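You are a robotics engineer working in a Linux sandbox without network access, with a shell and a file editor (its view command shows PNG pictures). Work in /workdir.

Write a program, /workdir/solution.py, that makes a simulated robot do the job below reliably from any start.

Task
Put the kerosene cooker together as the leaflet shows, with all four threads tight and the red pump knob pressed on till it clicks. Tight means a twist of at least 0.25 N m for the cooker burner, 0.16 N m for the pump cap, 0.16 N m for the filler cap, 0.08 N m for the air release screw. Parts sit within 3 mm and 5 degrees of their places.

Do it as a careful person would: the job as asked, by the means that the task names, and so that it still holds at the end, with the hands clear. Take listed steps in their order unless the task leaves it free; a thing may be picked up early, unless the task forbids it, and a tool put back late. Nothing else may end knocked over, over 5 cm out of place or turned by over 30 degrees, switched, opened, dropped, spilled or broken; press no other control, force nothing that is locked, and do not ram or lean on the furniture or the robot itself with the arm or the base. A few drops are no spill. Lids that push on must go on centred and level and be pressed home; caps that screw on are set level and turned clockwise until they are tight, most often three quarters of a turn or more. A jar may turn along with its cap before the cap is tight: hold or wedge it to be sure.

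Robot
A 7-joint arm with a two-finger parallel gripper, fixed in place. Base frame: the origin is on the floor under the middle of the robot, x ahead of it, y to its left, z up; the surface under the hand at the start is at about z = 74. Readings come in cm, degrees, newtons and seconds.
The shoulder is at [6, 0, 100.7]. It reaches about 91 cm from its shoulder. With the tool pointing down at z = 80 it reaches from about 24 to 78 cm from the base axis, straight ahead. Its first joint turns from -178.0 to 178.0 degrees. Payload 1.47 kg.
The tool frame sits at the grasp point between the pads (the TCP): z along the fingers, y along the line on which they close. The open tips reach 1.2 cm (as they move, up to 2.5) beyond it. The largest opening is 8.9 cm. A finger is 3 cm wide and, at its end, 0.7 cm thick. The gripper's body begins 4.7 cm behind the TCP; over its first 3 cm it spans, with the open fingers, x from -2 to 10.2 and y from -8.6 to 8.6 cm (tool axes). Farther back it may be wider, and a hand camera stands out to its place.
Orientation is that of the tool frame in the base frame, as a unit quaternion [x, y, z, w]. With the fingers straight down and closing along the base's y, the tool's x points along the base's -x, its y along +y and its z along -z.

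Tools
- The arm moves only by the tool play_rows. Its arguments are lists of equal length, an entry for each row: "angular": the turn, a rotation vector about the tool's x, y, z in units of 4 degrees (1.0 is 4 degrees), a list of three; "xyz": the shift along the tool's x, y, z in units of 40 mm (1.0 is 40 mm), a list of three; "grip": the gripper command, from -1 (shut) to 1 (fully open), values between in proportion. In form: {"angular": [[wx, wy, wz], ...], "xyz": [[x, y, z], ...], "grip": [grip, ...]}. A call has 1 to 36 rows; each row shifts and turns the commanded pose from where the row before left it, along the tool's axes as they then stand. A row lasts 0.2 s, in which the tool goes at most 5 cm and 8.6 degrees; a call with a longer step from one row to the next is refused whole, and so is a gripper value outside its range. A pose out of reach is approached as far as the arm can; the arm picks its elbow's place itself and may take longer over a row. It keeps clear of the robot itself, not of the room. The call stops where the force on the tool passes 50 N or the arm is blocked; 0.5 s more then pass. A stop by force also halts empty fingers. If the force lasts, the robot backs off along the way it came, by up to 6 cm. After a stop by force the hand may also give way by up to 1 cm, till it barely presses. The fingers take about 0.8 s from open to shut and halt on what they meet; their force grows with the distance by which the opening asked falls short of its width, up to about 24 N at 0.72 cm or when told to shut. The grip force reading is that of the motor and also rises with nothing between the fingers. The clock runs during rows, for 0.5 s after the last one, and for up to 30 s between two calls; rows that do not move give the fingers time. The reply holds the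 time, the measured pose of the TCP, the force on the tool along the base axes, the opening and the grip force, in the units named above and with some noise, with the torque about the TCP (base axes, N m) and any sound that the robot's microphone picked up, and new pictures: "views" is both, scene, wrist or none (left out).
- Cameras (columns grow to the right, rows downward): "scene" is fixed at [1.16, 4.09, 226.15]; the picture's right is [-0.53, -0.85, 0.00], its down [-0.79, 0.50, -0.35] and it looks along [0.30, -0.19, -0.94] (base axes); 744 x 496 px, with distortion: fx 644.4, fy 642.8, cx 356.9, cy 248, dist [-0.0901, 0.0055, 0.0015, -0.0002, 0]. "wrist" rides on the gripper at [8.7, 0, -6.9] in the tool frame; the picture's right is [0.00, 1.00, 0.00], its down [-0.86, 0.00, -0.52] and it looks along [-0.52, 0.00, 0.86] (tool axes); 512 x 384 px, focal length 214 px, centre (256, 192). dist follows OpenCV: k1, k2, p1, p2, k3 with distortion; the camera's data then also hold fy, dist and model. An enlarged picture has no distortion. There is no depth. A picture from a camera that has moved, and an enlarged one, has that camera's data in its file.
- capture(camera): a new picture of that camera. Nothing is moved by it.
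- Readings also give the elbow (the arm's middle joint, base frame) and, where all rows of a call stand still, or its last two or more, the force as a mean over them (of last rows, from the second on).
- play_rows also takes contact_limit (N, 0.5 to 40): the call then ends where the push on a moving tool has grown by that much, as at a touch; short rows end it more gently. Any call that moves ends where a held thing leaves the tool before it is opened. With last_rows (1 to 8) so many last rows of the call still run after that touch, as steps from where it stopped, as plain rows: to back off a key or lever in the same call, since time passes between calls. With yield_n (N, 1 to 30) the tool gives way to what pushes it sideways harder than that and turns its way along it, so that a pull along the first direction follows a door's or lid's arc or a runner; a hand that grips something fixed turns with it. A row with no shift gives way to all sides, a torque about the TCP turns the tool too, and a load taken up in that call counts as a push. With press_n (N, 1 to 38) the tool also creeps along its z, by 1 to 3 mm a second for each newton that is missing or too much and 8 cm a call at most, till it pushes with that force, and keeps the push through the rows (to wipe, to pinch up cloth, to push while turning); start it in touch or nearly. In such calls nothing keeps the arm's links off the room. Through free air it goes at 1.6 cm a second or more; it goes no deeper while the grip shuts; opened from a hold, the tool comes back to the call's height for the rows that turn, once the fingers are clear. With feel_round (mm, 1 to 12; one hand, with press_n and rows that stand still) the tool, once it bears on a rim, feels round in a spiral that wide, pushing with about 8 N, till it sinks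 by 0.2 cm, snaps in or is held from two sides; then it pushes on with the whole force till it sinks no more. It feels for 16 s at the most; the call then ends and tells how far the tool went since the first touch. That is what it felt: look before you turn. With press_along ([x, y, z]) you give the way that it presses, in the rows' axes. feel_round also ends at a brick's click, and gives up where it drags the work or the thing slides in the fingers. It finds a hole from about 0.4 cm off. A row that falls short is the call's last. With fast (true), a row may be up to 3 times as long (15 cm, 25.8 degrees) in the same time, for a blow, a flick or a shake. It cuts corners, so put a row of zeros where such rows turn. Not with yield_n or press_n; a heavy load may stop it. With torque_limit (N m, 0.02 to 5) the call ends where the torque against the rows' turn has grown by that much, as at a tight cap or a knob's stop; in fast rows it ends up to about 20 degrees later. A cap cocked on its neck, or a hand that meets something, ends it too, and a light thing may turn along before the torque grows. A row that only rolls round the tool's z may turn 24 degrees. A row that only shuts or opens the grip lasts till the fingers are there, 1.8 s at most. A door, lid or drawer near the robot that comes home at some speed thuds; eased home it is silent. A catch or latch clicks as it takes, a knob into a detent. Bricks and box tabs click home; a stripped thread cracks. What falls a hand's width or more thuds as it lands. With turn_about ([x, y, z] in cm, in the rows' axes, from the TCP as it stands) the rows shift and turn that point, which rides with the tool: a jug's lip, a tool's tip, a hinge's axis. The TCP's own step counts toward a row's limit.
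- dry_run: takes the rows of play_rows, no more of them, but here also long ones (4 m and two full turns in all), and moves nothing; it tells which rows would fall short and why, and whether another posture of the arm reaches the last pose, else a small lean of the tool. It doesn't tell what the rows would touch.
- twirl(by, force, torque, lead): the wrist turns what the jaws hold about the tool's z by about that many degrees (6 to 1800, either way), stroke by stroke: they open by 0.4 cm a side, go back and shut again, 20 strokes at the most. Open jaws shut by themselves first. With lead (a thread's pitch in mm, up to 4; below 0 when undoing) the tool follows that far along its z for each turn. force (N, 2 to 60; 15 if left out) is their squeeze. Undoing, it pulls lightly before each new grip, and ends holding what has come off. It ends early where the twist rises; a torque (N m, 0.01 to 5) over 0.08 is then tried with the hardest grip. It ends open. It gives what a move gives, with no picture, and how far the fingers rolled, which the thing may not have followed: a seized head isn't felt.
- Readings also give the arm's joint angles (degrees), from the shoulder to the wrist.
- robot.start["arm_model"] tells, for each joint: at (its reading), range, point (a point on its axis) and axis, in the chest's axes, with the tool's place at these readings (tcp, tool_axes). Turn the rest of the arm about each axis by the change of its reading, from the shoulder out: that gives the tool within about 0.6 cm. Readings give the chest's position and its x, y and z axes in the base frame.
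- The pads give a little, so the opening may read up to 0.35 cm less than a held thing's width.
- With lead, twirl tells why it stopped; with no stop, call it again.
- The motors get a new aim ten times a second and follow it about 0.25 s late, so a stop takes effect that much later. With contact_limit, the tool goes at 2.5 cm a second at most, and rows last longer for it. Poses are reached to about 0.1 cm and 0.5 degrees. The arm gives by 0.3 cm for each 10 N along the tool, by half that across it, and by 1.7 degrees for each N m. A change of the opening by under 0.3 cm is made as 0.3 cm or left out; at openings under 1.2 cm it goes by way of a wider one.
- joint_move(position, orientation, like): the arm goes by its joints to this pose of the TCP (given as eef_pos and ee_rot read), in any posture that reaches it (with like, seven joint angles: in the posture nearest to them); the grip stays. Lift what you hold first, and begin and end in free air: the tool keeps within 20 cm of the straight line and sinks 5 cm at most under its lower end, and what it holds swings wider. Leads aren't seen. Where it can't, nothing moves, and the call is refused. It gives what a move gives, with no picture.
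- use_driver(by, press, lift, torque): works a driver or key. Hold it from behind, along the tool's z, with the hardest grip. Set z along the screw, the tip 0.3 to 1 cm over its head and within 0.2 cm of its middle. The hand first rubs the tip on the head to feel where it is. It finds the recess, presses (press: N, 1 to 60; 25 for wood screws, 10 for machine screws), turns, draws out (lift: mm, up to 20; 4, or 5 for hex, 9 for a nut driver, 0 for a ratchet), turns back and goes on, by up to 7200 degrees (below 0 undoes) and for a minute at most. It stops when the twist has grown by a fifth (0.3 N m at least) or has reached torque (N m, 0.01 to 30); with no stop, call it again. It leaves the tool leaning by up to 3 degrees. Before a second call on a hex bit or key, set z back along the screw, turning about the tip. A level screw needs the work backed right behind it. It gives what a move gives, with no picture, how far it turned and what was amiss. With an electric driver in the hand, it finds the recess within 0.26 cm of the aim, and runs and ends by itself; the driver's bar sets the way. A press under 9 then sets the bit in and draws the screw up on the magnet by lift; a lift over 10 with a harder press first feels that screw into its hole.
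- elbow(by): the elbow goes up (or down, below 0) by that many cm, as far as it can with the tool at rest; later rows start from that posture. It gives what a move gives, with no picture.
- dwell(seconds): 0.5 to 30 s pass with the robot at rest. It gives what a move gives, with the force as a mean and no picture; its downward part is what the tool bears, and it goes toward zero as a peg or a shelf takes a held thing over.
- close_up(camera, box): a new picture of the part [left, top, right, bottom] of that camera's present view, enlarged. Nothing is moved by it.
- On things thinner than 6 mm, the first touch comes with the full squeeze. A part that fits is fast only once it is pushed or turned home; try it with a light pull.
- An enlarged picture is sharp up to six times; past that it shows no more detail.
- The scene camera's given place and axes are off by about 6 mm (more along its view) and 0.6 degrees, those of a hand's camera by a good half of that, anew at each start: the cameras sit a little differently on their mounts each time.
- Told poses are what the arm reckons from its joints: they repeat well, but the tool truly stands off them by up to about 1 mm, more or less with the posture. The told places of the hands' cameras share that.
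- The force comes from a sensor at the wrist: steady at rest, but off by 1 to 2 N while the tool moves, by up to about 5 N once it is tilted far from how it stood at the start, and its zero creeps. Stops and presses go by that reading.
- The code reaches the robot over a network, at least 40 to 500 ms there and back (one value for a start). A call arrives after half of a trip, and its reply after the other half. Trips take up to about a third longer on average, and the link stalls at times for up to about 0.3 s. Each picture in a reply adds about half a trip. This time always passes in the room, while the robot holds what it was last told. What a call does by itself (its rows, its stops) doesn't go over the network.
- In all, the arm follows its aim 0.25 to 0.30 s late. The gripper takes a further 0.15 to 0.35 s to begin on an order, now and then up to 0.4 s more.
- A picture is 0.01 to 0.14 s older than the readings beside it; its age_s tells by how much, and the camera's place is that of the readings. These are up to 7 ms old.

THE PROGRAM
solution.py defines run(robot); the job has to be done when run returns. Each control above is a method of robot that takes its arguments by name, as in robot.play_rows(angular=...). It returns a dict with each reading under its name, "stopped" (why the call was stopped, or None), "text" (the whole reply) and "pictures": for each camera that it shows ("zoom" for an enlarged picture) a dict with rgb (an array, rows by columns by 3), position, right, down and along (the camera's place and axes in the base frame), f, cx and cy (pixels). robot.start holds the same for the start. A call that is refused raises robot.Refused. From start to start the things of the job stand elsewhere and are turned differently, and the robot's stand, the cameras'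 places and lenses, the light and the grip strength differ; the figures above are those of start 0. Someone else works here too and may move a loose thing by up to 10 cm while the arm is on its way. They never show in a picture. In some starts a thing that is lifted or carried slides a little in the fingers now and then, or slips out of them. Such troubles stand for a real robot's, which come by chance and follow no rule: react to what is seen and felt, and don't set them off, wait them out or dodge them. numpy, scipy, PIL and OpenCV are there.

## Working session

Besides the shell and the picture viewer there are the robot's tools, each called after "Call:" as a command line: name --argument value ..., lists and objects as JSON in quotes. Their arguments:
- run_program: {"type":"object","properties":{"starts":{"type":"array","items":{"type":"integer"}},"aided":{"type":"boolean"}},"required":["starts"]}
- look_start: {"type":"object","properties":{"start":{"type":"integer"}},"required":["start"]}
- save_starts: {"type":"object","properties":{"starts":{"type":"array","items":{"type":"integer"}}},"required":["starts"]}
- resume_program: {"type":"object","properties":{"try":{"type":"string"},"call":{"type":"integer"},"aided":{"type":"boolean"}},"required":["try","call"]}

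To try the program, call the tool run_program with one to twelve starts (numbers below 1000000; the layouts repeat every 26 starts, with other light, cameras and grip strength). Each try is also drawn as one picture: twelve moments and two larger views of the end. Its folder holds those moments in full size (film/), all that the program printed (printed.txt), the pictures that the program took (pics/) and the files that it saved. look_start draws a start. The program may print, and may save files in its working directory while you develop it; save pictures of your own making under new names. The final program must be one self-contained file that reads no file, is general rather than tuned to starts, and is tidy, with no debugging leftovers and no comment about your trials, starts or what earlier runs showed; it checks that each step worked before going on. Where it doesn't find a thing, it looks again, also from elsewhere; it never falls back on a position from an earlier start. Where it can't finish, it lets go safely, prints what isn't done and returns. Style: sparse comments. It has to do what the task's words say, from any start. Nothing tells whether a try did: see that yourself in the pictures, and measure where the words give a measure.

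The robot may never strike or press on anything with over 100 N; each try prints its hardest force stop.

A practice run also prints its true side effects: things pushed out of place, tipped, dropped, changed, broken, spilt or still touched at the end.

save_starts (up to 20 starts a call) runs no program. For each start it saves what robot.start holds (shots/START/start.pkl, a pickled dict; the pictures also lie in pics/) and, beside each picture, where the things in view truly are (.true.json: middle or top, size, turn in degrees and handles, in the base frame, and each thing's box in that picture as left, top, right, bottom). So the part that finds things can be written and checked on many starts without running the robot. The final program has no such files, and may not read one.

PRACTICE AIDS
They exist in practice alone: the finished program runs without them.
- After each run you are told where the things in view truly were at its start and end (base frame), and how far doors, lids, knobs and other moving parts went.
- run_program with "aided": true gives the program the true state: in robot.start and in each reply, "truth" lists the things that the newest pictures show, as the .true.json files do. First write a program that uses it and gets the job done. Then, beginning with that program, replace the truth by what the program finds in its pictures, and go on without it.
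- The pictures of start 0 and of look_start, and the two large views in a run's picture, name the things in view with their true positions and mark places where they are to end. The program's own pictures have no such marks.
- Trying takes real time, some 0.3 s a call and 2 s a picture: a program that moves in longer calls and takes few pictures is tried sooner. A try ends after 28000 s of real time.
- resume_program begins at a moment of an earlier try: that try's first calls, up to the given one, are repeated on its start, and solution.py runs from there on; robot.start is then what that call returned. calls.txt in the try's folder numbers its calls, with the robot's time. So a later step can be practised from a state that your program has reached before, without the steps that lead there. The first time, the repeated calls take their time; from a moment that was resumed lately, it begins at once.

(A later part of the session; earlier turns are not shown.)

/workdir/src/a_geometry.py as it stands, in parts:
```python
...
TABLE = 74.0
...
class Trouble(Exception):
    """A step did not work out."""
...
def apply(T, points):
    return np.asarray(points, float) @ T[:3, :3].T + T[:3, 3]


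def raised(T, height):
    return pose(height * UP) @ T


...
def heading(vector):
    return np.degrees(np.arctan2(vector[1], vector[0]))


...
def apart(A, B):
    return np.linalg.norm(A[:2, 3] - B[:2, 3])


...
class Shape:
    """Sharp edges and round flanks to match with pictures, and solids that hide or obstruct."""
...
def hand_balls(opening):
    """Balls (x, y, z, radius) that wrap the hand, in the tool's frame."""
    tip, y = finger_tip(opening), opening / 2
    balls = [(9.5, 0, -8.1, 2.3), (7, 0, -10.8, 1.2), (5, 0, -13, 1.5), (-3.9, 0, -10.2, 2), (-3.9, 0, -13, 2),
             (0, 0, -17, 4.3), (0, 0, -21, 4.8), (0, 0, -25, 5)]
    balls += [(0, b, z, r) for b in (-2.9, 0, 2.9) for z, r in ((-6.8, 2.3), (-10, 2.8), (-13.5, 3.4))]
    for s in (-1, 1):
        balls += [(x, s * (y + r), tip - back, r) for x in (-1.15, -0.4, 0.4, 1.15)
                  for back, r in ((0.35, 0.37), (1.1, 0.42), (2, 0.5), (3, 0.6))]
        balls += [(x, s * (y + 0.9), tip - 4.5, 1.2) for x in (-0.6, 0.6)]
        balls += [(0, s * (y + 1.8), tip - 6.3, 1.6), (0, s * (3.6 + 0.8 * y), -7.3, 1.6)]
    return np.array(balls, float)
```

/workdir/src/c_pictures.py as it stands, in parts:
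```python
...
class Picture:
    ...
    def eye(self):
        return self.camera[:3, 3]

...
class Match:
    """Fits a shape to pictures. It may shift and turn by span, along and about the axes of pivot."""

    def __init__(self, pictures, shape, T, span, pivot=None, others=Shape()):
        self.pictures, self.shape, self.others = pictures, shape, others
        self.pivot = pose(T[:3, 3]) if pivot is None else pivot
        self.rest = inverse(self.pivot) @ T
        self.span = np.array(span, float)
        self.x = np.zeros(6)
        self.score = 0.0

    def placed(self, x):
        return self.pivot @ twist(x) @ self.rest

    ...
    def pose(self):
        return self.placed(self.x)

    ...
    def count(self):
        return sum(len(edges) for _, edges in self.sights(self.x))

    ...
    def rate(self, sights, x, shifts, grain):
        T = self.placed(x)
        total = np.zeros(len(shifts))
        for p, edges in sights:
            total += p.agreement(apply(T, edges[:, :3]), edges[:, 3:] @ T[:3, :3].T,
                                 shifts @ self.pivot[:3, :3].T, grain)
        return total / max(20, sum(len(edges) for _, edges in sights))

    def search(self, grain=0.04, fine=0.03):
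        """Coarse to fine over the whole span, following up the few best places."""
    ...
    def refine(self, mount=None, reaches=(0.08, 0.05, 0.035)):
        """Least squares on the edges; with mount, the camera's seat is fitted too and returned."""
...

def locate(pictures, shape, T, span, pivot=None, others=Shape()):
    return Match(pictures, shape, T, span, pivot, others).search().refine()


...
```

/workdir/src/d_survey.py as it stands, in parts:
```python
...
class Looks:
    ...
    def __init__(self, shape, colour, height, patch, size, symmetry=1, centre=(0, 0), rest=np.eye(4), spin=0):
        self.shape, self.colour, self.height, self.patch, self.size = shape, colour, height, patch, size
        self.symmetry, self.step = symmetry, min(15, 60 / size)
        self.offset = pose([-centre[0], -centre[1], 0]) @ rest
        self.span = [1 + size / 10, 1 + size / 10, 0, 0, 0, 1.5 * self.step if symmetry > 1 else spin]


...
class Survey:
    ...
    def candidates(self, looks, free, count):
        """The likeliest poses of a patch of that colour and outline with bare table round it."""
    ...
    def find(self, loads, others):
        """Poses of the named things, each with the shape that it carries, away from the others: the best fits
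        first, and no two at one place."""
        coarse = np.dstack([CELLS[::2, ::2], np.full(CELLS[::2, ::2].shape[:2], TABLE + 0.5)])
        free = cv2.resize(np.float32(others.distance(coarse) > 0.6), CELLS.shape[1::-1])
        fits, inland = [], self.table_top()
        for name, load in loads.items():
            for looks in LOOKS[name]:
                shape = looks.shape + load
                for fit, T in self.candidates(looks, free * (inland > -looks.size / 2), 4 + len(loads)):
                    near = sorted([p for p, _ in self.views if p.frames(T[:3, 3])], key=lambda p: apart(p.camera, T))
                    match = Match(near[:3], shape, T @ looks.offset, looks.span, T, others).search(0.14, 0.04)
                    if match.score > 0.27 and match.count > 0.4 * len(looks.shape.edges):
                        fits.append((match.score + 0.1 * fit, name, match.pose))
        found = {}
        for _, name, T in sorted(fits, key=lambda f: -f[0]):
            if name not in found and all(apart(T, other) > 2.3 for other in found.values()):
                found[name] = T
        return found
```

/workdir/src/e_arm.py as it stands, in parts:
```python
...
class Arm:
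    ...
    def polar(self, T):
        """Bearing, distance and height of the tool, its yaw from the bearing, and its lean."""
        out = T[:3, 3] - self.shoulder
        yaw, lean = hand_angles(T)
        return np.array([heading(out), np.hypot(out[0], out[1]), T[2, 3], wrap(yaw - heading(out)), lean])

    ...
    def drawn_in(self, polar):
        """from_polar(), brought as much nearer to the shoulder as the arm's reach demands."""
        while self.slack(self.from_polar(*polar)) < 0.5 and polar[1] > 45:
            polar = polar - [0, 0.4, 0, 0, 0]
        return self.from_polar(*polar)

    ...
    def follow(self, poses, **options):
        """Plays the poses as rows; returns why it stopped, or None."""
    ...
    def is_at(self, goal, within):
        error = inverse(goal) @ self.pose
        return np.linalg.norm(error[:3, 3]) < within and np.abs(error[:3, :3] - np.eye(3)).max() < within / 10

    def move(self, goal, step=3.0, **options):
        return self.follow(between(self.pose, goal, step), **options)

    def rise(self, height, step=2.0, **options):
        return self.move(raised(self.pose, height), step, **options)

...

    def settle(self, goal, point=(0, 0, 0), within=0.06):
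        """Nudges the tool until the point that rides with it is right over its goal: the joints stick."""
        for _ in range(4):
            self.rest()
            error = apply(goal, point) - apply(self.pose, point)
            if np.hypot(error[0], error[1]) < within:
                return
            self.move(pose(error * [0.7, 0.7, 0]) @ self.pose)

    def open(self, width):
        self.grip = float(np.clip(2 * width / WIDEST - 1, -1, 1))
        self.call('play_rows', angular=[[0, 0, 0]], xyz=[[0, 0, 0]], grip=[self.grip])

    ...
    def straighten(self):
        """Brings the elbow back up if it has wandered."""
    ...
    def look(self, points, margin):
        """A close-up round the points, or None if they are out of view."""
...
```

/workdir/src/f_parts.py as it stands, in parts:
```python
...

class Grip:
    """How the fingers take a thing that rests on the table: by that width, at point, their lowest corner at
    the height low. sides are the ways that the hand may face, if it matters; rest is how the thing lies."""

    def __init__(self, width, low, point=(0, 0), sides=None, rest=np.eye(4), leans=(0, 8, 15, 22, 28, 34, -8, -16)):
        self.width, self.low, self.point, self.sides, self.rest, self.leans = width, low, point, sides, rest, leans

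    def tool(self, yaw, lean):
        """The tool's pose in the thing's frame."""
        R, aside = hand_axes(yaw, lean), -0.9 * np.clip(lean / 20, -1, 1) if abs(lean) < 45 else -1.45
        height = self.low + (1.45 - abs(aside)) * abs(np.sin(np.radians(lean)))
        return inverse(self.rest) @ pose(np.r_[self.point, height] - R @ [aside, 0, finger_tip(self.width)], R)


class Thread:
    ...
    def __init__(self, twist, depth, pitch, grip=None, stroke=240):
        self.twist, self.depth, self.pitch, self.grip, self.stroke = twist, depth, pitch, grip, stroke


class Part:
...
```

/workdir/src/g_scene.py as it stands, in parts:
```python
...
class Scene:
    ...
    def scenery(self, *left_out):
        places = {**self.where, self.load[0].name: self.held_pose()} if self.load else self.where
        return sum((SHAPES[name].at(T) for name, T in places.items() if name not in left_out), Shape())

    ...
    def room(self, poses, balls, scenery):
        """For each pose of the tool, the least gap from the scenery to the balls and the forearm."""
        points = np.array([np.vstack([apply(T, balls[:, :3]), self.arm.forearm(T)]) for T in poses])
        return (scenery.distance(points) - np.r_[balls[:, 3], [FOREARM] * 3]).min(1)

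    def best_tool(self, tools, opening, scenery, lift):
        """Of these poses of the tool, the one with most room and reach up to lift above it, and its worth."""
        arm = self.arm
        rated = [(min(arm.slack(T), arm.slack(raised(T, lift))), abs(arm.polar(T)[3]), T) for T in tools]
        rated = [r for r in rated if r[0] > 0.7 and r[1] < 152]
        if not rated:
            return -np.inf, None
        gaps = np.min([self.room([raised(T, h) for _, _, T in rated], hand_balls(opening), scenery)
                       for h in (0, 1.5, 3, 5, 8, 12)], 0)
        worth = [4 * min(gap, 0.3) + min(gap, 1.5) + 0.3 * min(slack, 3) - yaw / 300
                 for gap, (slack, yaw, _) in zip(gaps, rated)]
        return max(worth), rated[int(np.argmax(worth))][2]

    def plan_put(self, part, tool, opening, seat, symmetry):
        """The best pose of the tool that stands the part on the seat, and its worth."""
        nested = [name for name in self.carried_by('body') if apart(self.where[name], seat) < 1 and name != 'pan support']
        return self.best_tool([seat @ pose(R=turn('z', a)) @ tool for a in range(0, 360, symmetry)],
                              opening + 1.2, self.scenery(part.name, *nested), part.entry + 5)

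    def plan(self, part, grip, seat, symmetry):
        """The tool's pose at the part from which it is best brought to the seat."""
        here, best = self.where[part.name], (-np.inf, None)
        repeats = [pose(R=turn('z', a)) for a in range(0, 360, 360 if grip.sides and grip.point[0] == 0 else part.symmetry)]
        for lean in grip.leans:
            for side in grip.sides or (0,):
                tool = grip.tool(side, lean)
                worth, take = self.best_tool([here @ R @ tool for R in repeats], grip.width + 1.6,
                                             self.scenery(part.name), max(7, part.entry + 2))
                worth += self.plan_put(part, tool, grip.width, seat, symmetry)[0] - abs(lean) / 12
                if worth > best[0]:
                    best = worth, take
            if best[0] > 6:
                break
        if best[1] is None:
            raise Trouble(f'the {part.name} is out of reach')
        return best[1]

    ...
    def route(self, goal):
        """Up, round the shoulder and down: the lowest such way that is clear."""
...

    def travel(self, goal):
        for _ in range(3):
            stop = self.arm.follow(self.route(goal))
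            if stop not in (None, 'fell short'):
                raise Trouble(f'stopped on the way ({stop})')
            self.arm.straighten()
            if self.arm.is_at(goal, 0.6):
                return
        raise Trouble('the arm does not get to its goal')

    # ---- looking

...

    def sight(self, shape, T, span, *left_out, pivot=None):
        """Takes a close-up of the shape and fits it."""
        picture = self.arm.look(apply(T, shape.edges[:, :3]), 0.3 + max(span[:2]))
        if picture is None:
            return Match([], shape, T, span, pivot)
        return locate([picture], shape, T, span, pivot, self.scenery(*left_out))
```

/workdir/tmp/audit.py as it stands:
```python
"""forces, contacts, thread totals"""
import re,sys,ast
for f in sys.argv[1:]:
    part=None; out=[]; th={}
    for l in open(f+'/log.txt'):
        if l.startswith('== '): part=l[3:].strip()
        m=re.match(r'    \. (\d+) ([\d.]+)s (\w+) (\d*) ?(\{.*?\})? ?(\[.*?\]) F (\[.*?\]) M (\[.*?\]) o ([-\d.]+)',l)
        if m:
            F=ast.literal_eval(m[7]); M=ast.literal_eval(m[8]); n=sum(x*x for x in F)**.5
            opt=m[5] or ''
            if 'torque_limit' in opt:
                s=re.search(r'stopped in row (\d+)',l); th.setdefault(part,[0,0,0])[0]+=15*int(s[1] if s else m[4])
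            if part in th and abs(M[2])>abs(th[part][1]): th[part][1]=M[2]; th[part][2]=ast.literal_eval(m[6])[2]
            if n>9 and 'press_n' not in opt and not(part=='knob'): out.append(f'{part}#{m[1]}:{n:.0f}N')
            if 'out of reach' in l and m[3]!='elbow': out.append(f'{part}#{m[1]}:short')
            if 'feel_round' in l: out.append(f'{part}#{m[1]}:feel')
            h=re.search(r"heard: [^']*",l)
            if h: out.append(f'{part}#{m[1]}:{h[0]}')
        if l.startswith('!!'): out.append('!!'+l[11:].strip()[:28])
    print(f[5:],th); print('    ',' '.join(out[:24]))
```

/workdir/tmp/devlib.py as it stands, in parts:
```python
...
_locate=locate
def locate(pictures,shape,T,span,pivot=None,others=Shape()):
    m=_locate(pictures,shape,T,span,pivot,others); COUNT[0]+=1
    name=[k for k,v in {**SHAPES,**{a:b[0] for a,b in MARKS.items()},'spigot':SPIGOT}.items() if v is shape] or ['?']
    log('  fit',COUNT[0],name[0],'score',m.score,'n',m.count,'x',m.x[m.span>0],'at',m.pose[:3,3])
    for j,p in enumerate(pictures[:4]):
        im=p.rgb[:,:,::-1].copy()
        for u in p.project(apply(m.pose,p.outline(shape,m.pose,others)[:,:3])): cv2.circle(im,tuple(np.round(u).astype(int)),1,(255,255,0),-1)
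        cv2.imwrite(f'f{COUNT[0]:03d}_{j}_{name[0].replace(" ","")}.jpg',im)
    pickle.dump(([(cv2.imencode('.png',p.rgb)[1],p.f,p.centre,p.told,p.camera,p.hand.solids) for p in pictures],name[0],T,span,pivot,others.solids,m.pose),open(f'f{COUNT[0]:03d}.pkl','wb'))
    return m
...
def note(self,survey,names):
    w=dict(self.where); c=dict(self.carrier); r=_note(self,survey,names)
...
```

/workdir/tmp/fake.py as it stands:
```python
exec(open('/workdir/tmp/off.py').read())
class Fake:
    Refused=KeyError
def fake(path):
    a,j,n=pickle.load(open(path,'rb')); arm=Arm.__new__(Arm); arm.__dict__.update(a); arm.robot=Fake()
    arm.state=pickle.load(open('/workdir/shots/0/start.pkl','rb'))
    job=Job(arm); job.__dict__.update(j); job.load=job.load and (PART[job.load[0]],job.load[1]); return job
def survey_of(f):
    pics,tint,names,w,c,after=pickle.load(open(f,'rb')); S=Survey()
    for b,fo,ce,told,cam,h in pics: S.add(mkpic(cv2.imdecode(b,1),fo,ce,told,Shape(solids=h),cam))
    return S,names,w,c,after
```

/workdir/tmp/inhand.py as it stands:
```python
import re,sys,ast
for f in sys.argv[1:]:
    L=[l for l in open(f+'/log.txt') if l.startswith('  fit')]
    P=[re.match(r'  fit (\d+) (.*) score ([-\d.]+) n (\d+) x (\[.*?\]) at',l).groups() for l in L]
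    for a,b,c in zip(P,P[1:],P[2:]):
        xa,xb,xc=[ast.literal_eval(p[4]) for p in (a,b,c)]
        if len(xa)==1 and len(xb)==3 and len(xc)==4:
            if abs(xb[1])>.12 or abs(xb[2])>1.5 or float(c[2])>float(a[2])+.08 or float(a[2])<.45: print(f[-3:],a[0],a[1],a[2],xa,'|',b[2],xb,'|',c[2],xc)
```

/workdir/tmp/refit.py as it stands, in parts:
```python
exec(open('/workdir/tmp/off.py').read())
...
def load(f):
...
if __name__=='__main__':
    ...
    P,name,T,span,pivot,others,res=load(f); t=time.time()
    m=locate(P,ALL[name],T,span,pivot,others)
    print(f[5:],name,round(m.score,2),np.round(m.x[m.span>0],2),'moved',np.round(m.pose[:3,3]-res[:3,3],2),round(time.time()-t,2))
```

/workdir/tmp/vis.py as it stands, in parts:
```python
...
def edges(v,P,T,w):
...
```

View /workdir/tmp/m.png

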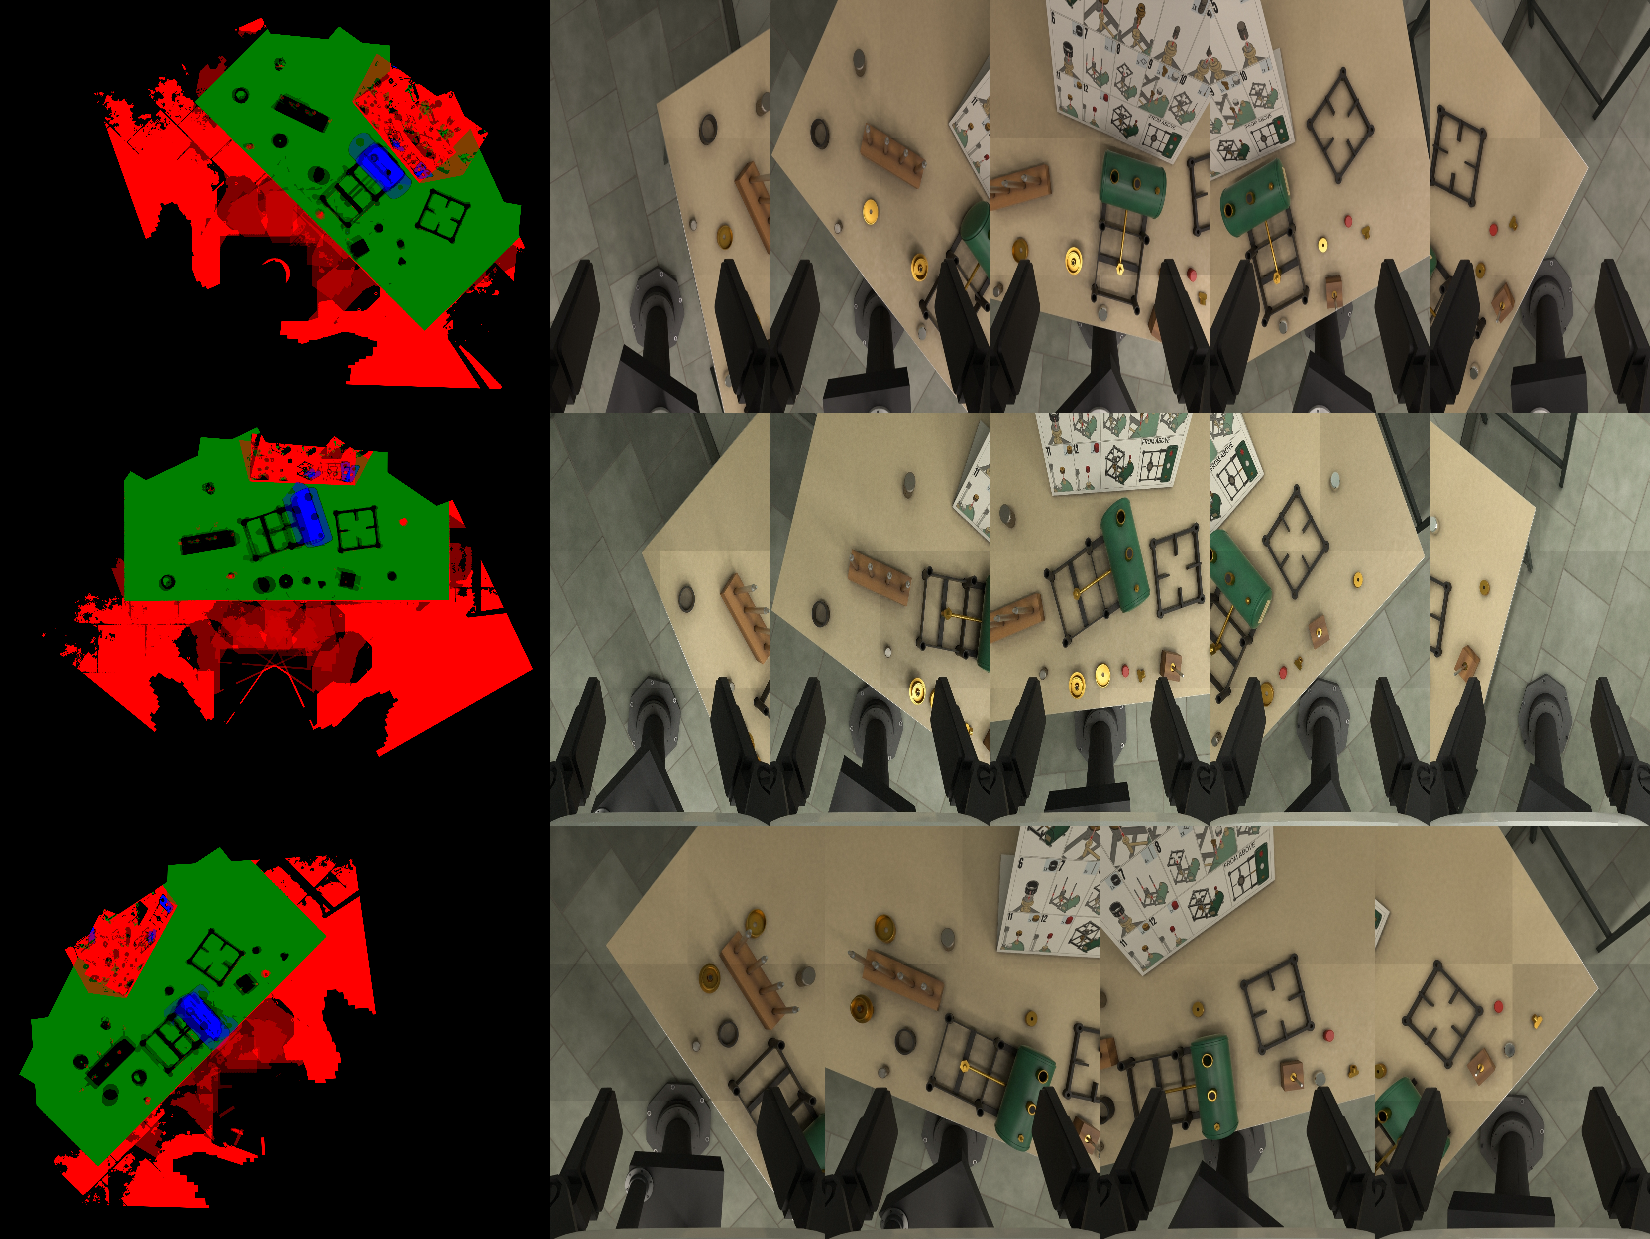

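```bash
cd /workdir && cat > tmp/sub.py <<'E'
def sub(f,a,b):
    s=open(f).read(); assert s.count(a)==1,(f,a,s.count(a)); open(f,'w').write(s.replace(a,b))
def cut(f,a,b,new):
    s=open(f).read(); assert s.count(a)==1,(f,a,s.count(a)); i=s.index(a); j=s.index(b,i+1); open(f,'w').write(s[:i]+new+s[j:])
GEO,B,C,D,A,F,G,H=[f'/workdir/src/{n}.py' for n in 'a_geometry b_things c_pictures d_survey e_arm f_parts g_scene h_job'.split()]
L='/workdir/tmp/devlib.py'
E
python3 - <<'E'
exec(open('tmp/sub.py').read())
sub(D,"self.candidates(looks, free * (inland > -looks.size / 2), 4 + len(loads)):","self.candidates(looks, free * (inland > looks.inland), 4 + len(loads)):")
sub(D,"        self.offset = pose(","        self.inland = 3 if colour == 'paper' else -size / 2\n        self.offset = pose(")
sub(D,"match.count > 0.4 * len(looks.shape.edges)","match.count > 0.25 * len(looks.shape.edges)")
E
cat > tmp/t7.py <<'E'
exec(open('/workdir/tmp/fake.py').read())
for f in sys.argv[1:]:
    S,names,w,c,after=survey_of(f); job=Scene(None); job.where=dict(w); job.carrier=dict(c); t=time.time()
    miss=job.note(S,names)
    print(f[5:],'missing',miss,{k:np.round(job.where[k][:2,3],1).tolist()+[round(heading(job.where[k][:3,0]))] for k in names if k not in miss and (k not in after or apart(after[k],job.where[k])>.15)},round(time.time()-t),flush=True)
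E
ls runs/019*/n*_13.pkl | xargs -P2 -n4 python3 tmp/t7.py
```

```text
019_start108/n0071_13.pkl missing [] {} 120
019_start104/n0071_13.pkl missing [] {'leaflet': [57.6, -44.1, -50], 'outer cap': [88.6, -1.8, 0]} 120
019_start105/n0073_13.pkl missing [] {'leaflet': [86.3, -11.0, -2]} 106
019_start109/n0075_13.pkl missing [] {} 112
019_start106/n0073_13.pkl missing [] {} 116
019_start110/n0074_13.pkl missing [] {} 117
019_start107/n0064_13.pkl missing [] {'leaflet': [64.4, 48.6, 61]} 103
019_start111/n0074_13.pkl missing [] {} 104
```

```bash
cd /workdir
python3 - <<'E'
exec(open('tmp/sub.py').read())
sub(GEO,'''(5, 0, -13, 1.5), (-3.9, 0, -10.2, 2), (-3.9, 0, -13, 2),
             (0, 0, -17, 4.3), (0, 0, -21, 4.8), (0, 0, -25, 5)]
''','''(5, 0, -13, 1.5),
             (0, 0, -17, 4.3), (0, 0, -21, 4.8), (0, 0, -25, 5)]
    balls += [(-4.3, b, z, 1.6) for b in (-1.6, 0, 1.6) for z in (-9.4, -11.5, -13.5)]
''')
# cost in Match
sub(C,'''    """Fits a shape to pictures. It may shift and turn by span, along and about the axes of pivot."""

    def __init__(self, pictures, shape, T, span, pivot=None, others=Shape()):
        self.pictures, self.shape, self.others = pictures, shape, others
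''','''    """Fits a shape to pictures. It may shift and turn by span, along and about the axes of pivot; each cm and
    degree of that takes cost off its score."""

    def __init__(self, pictures, shape, T, span, pivot=None, others=Shape(), cost=np.zeros(6)):
        self.pictures, self.shape, self.others, self.cost = pictures, shape, others, np.array(cost)
''')
sub(C,"        return total / max(20, sum(len(edges) for _, edges in sights))\n","""        price = np.abs(x[:3] + shifts) @ self.cost[:3] + np.abs(x[3:]) @ self.cost[3:]
        return total / max(20, sum(len(edges) for _, edges in sights)) - price
""")
sub(C,'''def locate(pictures, shape, T, span, pivot=None, others=Shape()):
    return Match(pictures, shape, T, span, pivot, others).search().refine()''','''def locate(pictures, shape, T, span, **options):
    return Match(pictures, shape, T, span, **options).search().refine()''')
cut(G,"    def sight(self,","XXXX" ,"") if False else None
s=open(G).read(); i=s.index("    def sight(self,")
open(G,'w').write(s[:i]+'''    def sight(self, shape, T, span, owner, **options):
        """Takes a close-up of the shape, which belongs to the thing named owner, and fits it."""
        picture = self.arm.look(apply(T, shape.edges[:, :3]), 0.3 + max(span[:2]))
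        if picture is None:
            return Match([], shape, T, span)
        return locate([picture], shape, T, span, others=self.scenery(owner), **options)
''')
sub(L,'''def locate(pictures,shape,T,span,pivot=None,others=Shape()):
    m=_locate(pictures,shape,T,span,pivot,others); COUNT[0]+=1''','''def locate(pictures,shape,T,span,pivot=None,others=Shape(),**k):
    m=_locate(pictures,shape,T,span,pivot=pivot,others=others,**k); COUNT[0]+=1''')
sub('tmp/refit.py',"span,pivot,others)\n    print","span,pivot=pivot,others=others)\n    print")

# arm
cut(A,"    def rise(self, height","    def settle(",'''    def rise(self, height, step=2.0):
        """Goes straight up, or as nearly so as the arm reaches."""
        now, n = self.polar(self.pose), int(np.ceil(height / step))
        return self.follow([self.drawn_in(now + [0, 0, height * (i + 1) / n, 0, 0]) for i in range(n)])

    def edge_to(self, goal):
        """Goes there slowly, ready to stop at a touch."""
        stop = self.move(goal, 0.5, contact_limit=8)
        if stop:
            raise Trouble(f'something is in the way ({stop})')

    def sink_to(self, height, force):
        """Goes down to that height, or until it touches something."""
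        return self.move(raised(self.pose, height - self.pose[2, 3]), 0.15, contact_limit=force)

''')
sub(A,"def move(self, goal, step=3.0, **options):","def move(self, goal, step, **options):")
sub(A,"self.move(pose(error * [0.7, 0.7, 0]) @ self.pose)","self.move(pose(error * [0.7, 0.7, 0]) @ self.pose, 1.0)")
sub(A,"< 0.5 and polar[1] > 45:\n            polar = polar - [0, 0.4, 0, 0, 0]","< 0.4 and polar[1] > 45:\n            polar = polar - [0, 0.2, 0, 0, 0]")

# parts
sub(F,"    def __init__(self, width, low, point=(0, 0), sides=None, rest=np.eye(4), leans=(0, 8, 15, 22, 28, 34, -8, -16)):","    def __init__(self, width, low, point=(0, 0), sides=None, rest=np.eye(4), leans=LEANS):")
sub(F,"class Grip:","LEANS = (0, 8, 15, 22, 28, 34, -8, -16, -24, 42)\n\n\nclass Grip:")
sub(F,"        self.twist, self.depth, self.pitch, self.grip, self.stroke = twist, depth, pitch, grip, stroke\n","        self.twist, self.depth, self.pitch, self.grip, self.stroke = twist, depth, pitch, grip, stroke\n        self.degrees = 360 * depth / pitch\n")

# scene
cut(G,"    def best_tool(","    def plan_put(",'''    def gaps(self, tools, opening, scenery):
        """The same for a hand that comes straight down to each of those poses."""
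        return np.min([self.room([raised(T, h) for T in tools], hand_balls(opening), scenery)
                       for h in np.arange(0, 14, 1.5)], 0)

    def best_tool(self, tools, opening, scenery, lift):
        """Of these poses of the tool, the one with most room and reach up to lift above it, and its worth."""
        arm = self.arm
        rated = [(min(arm.slack(T), arm.slack(raised(T, lift))), abs(arm.polar(T)[3]), T) for T in tools]
        rated = [r for r in rated if r[0] > 0.7 and r[1] < 160]
        if not rated:
            return -np.inf, None
        worth = [6 * min(gap - 0.3, 0) + min(gap, 1.5) + 0.3 * min(slack, 3) - yaw / 300
                 for gap, (slack, yaw, _) in zip(self.gaps([T for _, _, T in rated], opening, scenery), rated)]
        return max(worth), rated[int(np.argmax(worth))][2]

''')
sub(G,'''    def plan(self, part, grip, seat, symmetry):''','''    def plan(self, part, grip, seat, symmetry, coming=Shape()):''')
sub(G,"self.scenery(part.name), max(7, part.entry + 2))","self.scenery(part.name) + coming, max(7, part.entry + 2))")
sub(G,"            if best[0] > 6:","            if best[0] > 3.6:")
sub(G,'''    def travel(self, goal):
        for _ in range(3):
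            stop = self.arm.follow(self.route(goal))
            if stop not in (None, 'fell short'):
                raise Trouble(f'stopped on the way ({stop})')
            self.arm.straighten()
            if self.arm.is_at(goal, 0.6):
                return
''','''    def travel(self, goal):
        for _ in range(3):
            way = self.route(goal)
            landing = [T for T in way if apart(T, goal) < 0.1 and T[2, 3] < TABLE + 28 and way[-2][2, 3] > goal[2, 3] + 0.1]
            stop = self.arm.follow(way[:len(way) - len(landing)]) or self.arm.follow(landing, contact_limit=10)
            if stop not in (None, 'fell short'):
                raise Trouble(f'stopped on the way ({stop})')
            self.arm.straighten()
            if self.arm.is_at(goal, 0.6):
                return
''')
E
grep -n "arm.move(\|arm.rise(" src/h_job.py src/g_scene.py
```

```text
src/h_job.py:43:        arm.move(raised(take, 2))
src/h_job.py:45:        arm.move(pose(shift) @ take, 0.2)
src/h_job.py:48:        arm.rise(6)
src/h_job.py:68:        arm.move(take, 0.3, contact_limit=6)
src/h_job.py:82:        arm.move(raised(self.check(part, 1.2) @ tool, clear + 1))
src/h_job.py:86:        arm.rise(5, 1.0)
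src/h_job.py:175:        arm.move(raised(goals[0], entry + 0.6))
src/h_job.py:205:            arm.rise(part.entry - high + 1.5, 0.7)
src/h_job.py:215:        arm.move(pose(T[:3, 3]) @ grip.tool(hand_angles(arm.pose)[0], 0), 0.3)
src/h_job.py:239:        arm.rise(top[2, 3] + 1 - arm.pose[2, 3], 1.0)
src/h_job.py:241:        arm.move(raised(top, 0.8))
src/h_job.py:246:                arm.rise(1.5, 0.3)
src/h_job.py:254:        self.arm.rise(6)
src/h_job.py:290:        arm.move(raised(put, 0.7))
src/h_job.py:295:        arm.rise(6)
src/h_job.py:310:        arm.rise(6, 1.0)
src/h_job.py:339:        self.arm.rise(np.clip(TABLE + 30 - self.arm.pose[2, 3], 0.1, 8), 1.0)
src/h_job.py:355:        self.arm.rise(np.clip(TABLE + 32 - self.arm.pose[2, 3], 0.1, 15))
```

```bash
cd /workdir && wc -l src/*.py && cat build.sh
```

```text
  202 src/a_geometry.py
   59 src/b_things.py
  217 src/c_pictures.py
  145 src/d_survey.py
  207 src/e_arm.py
   74 src/f_parts.py
  205 src/g_scene.py
  396 src/h_job.py
 1505 total
#!/bin/sh
cd /workdir; cat src/[a-z]_*.py $1 > solution.py; python3 -m py_compile solution.py
```

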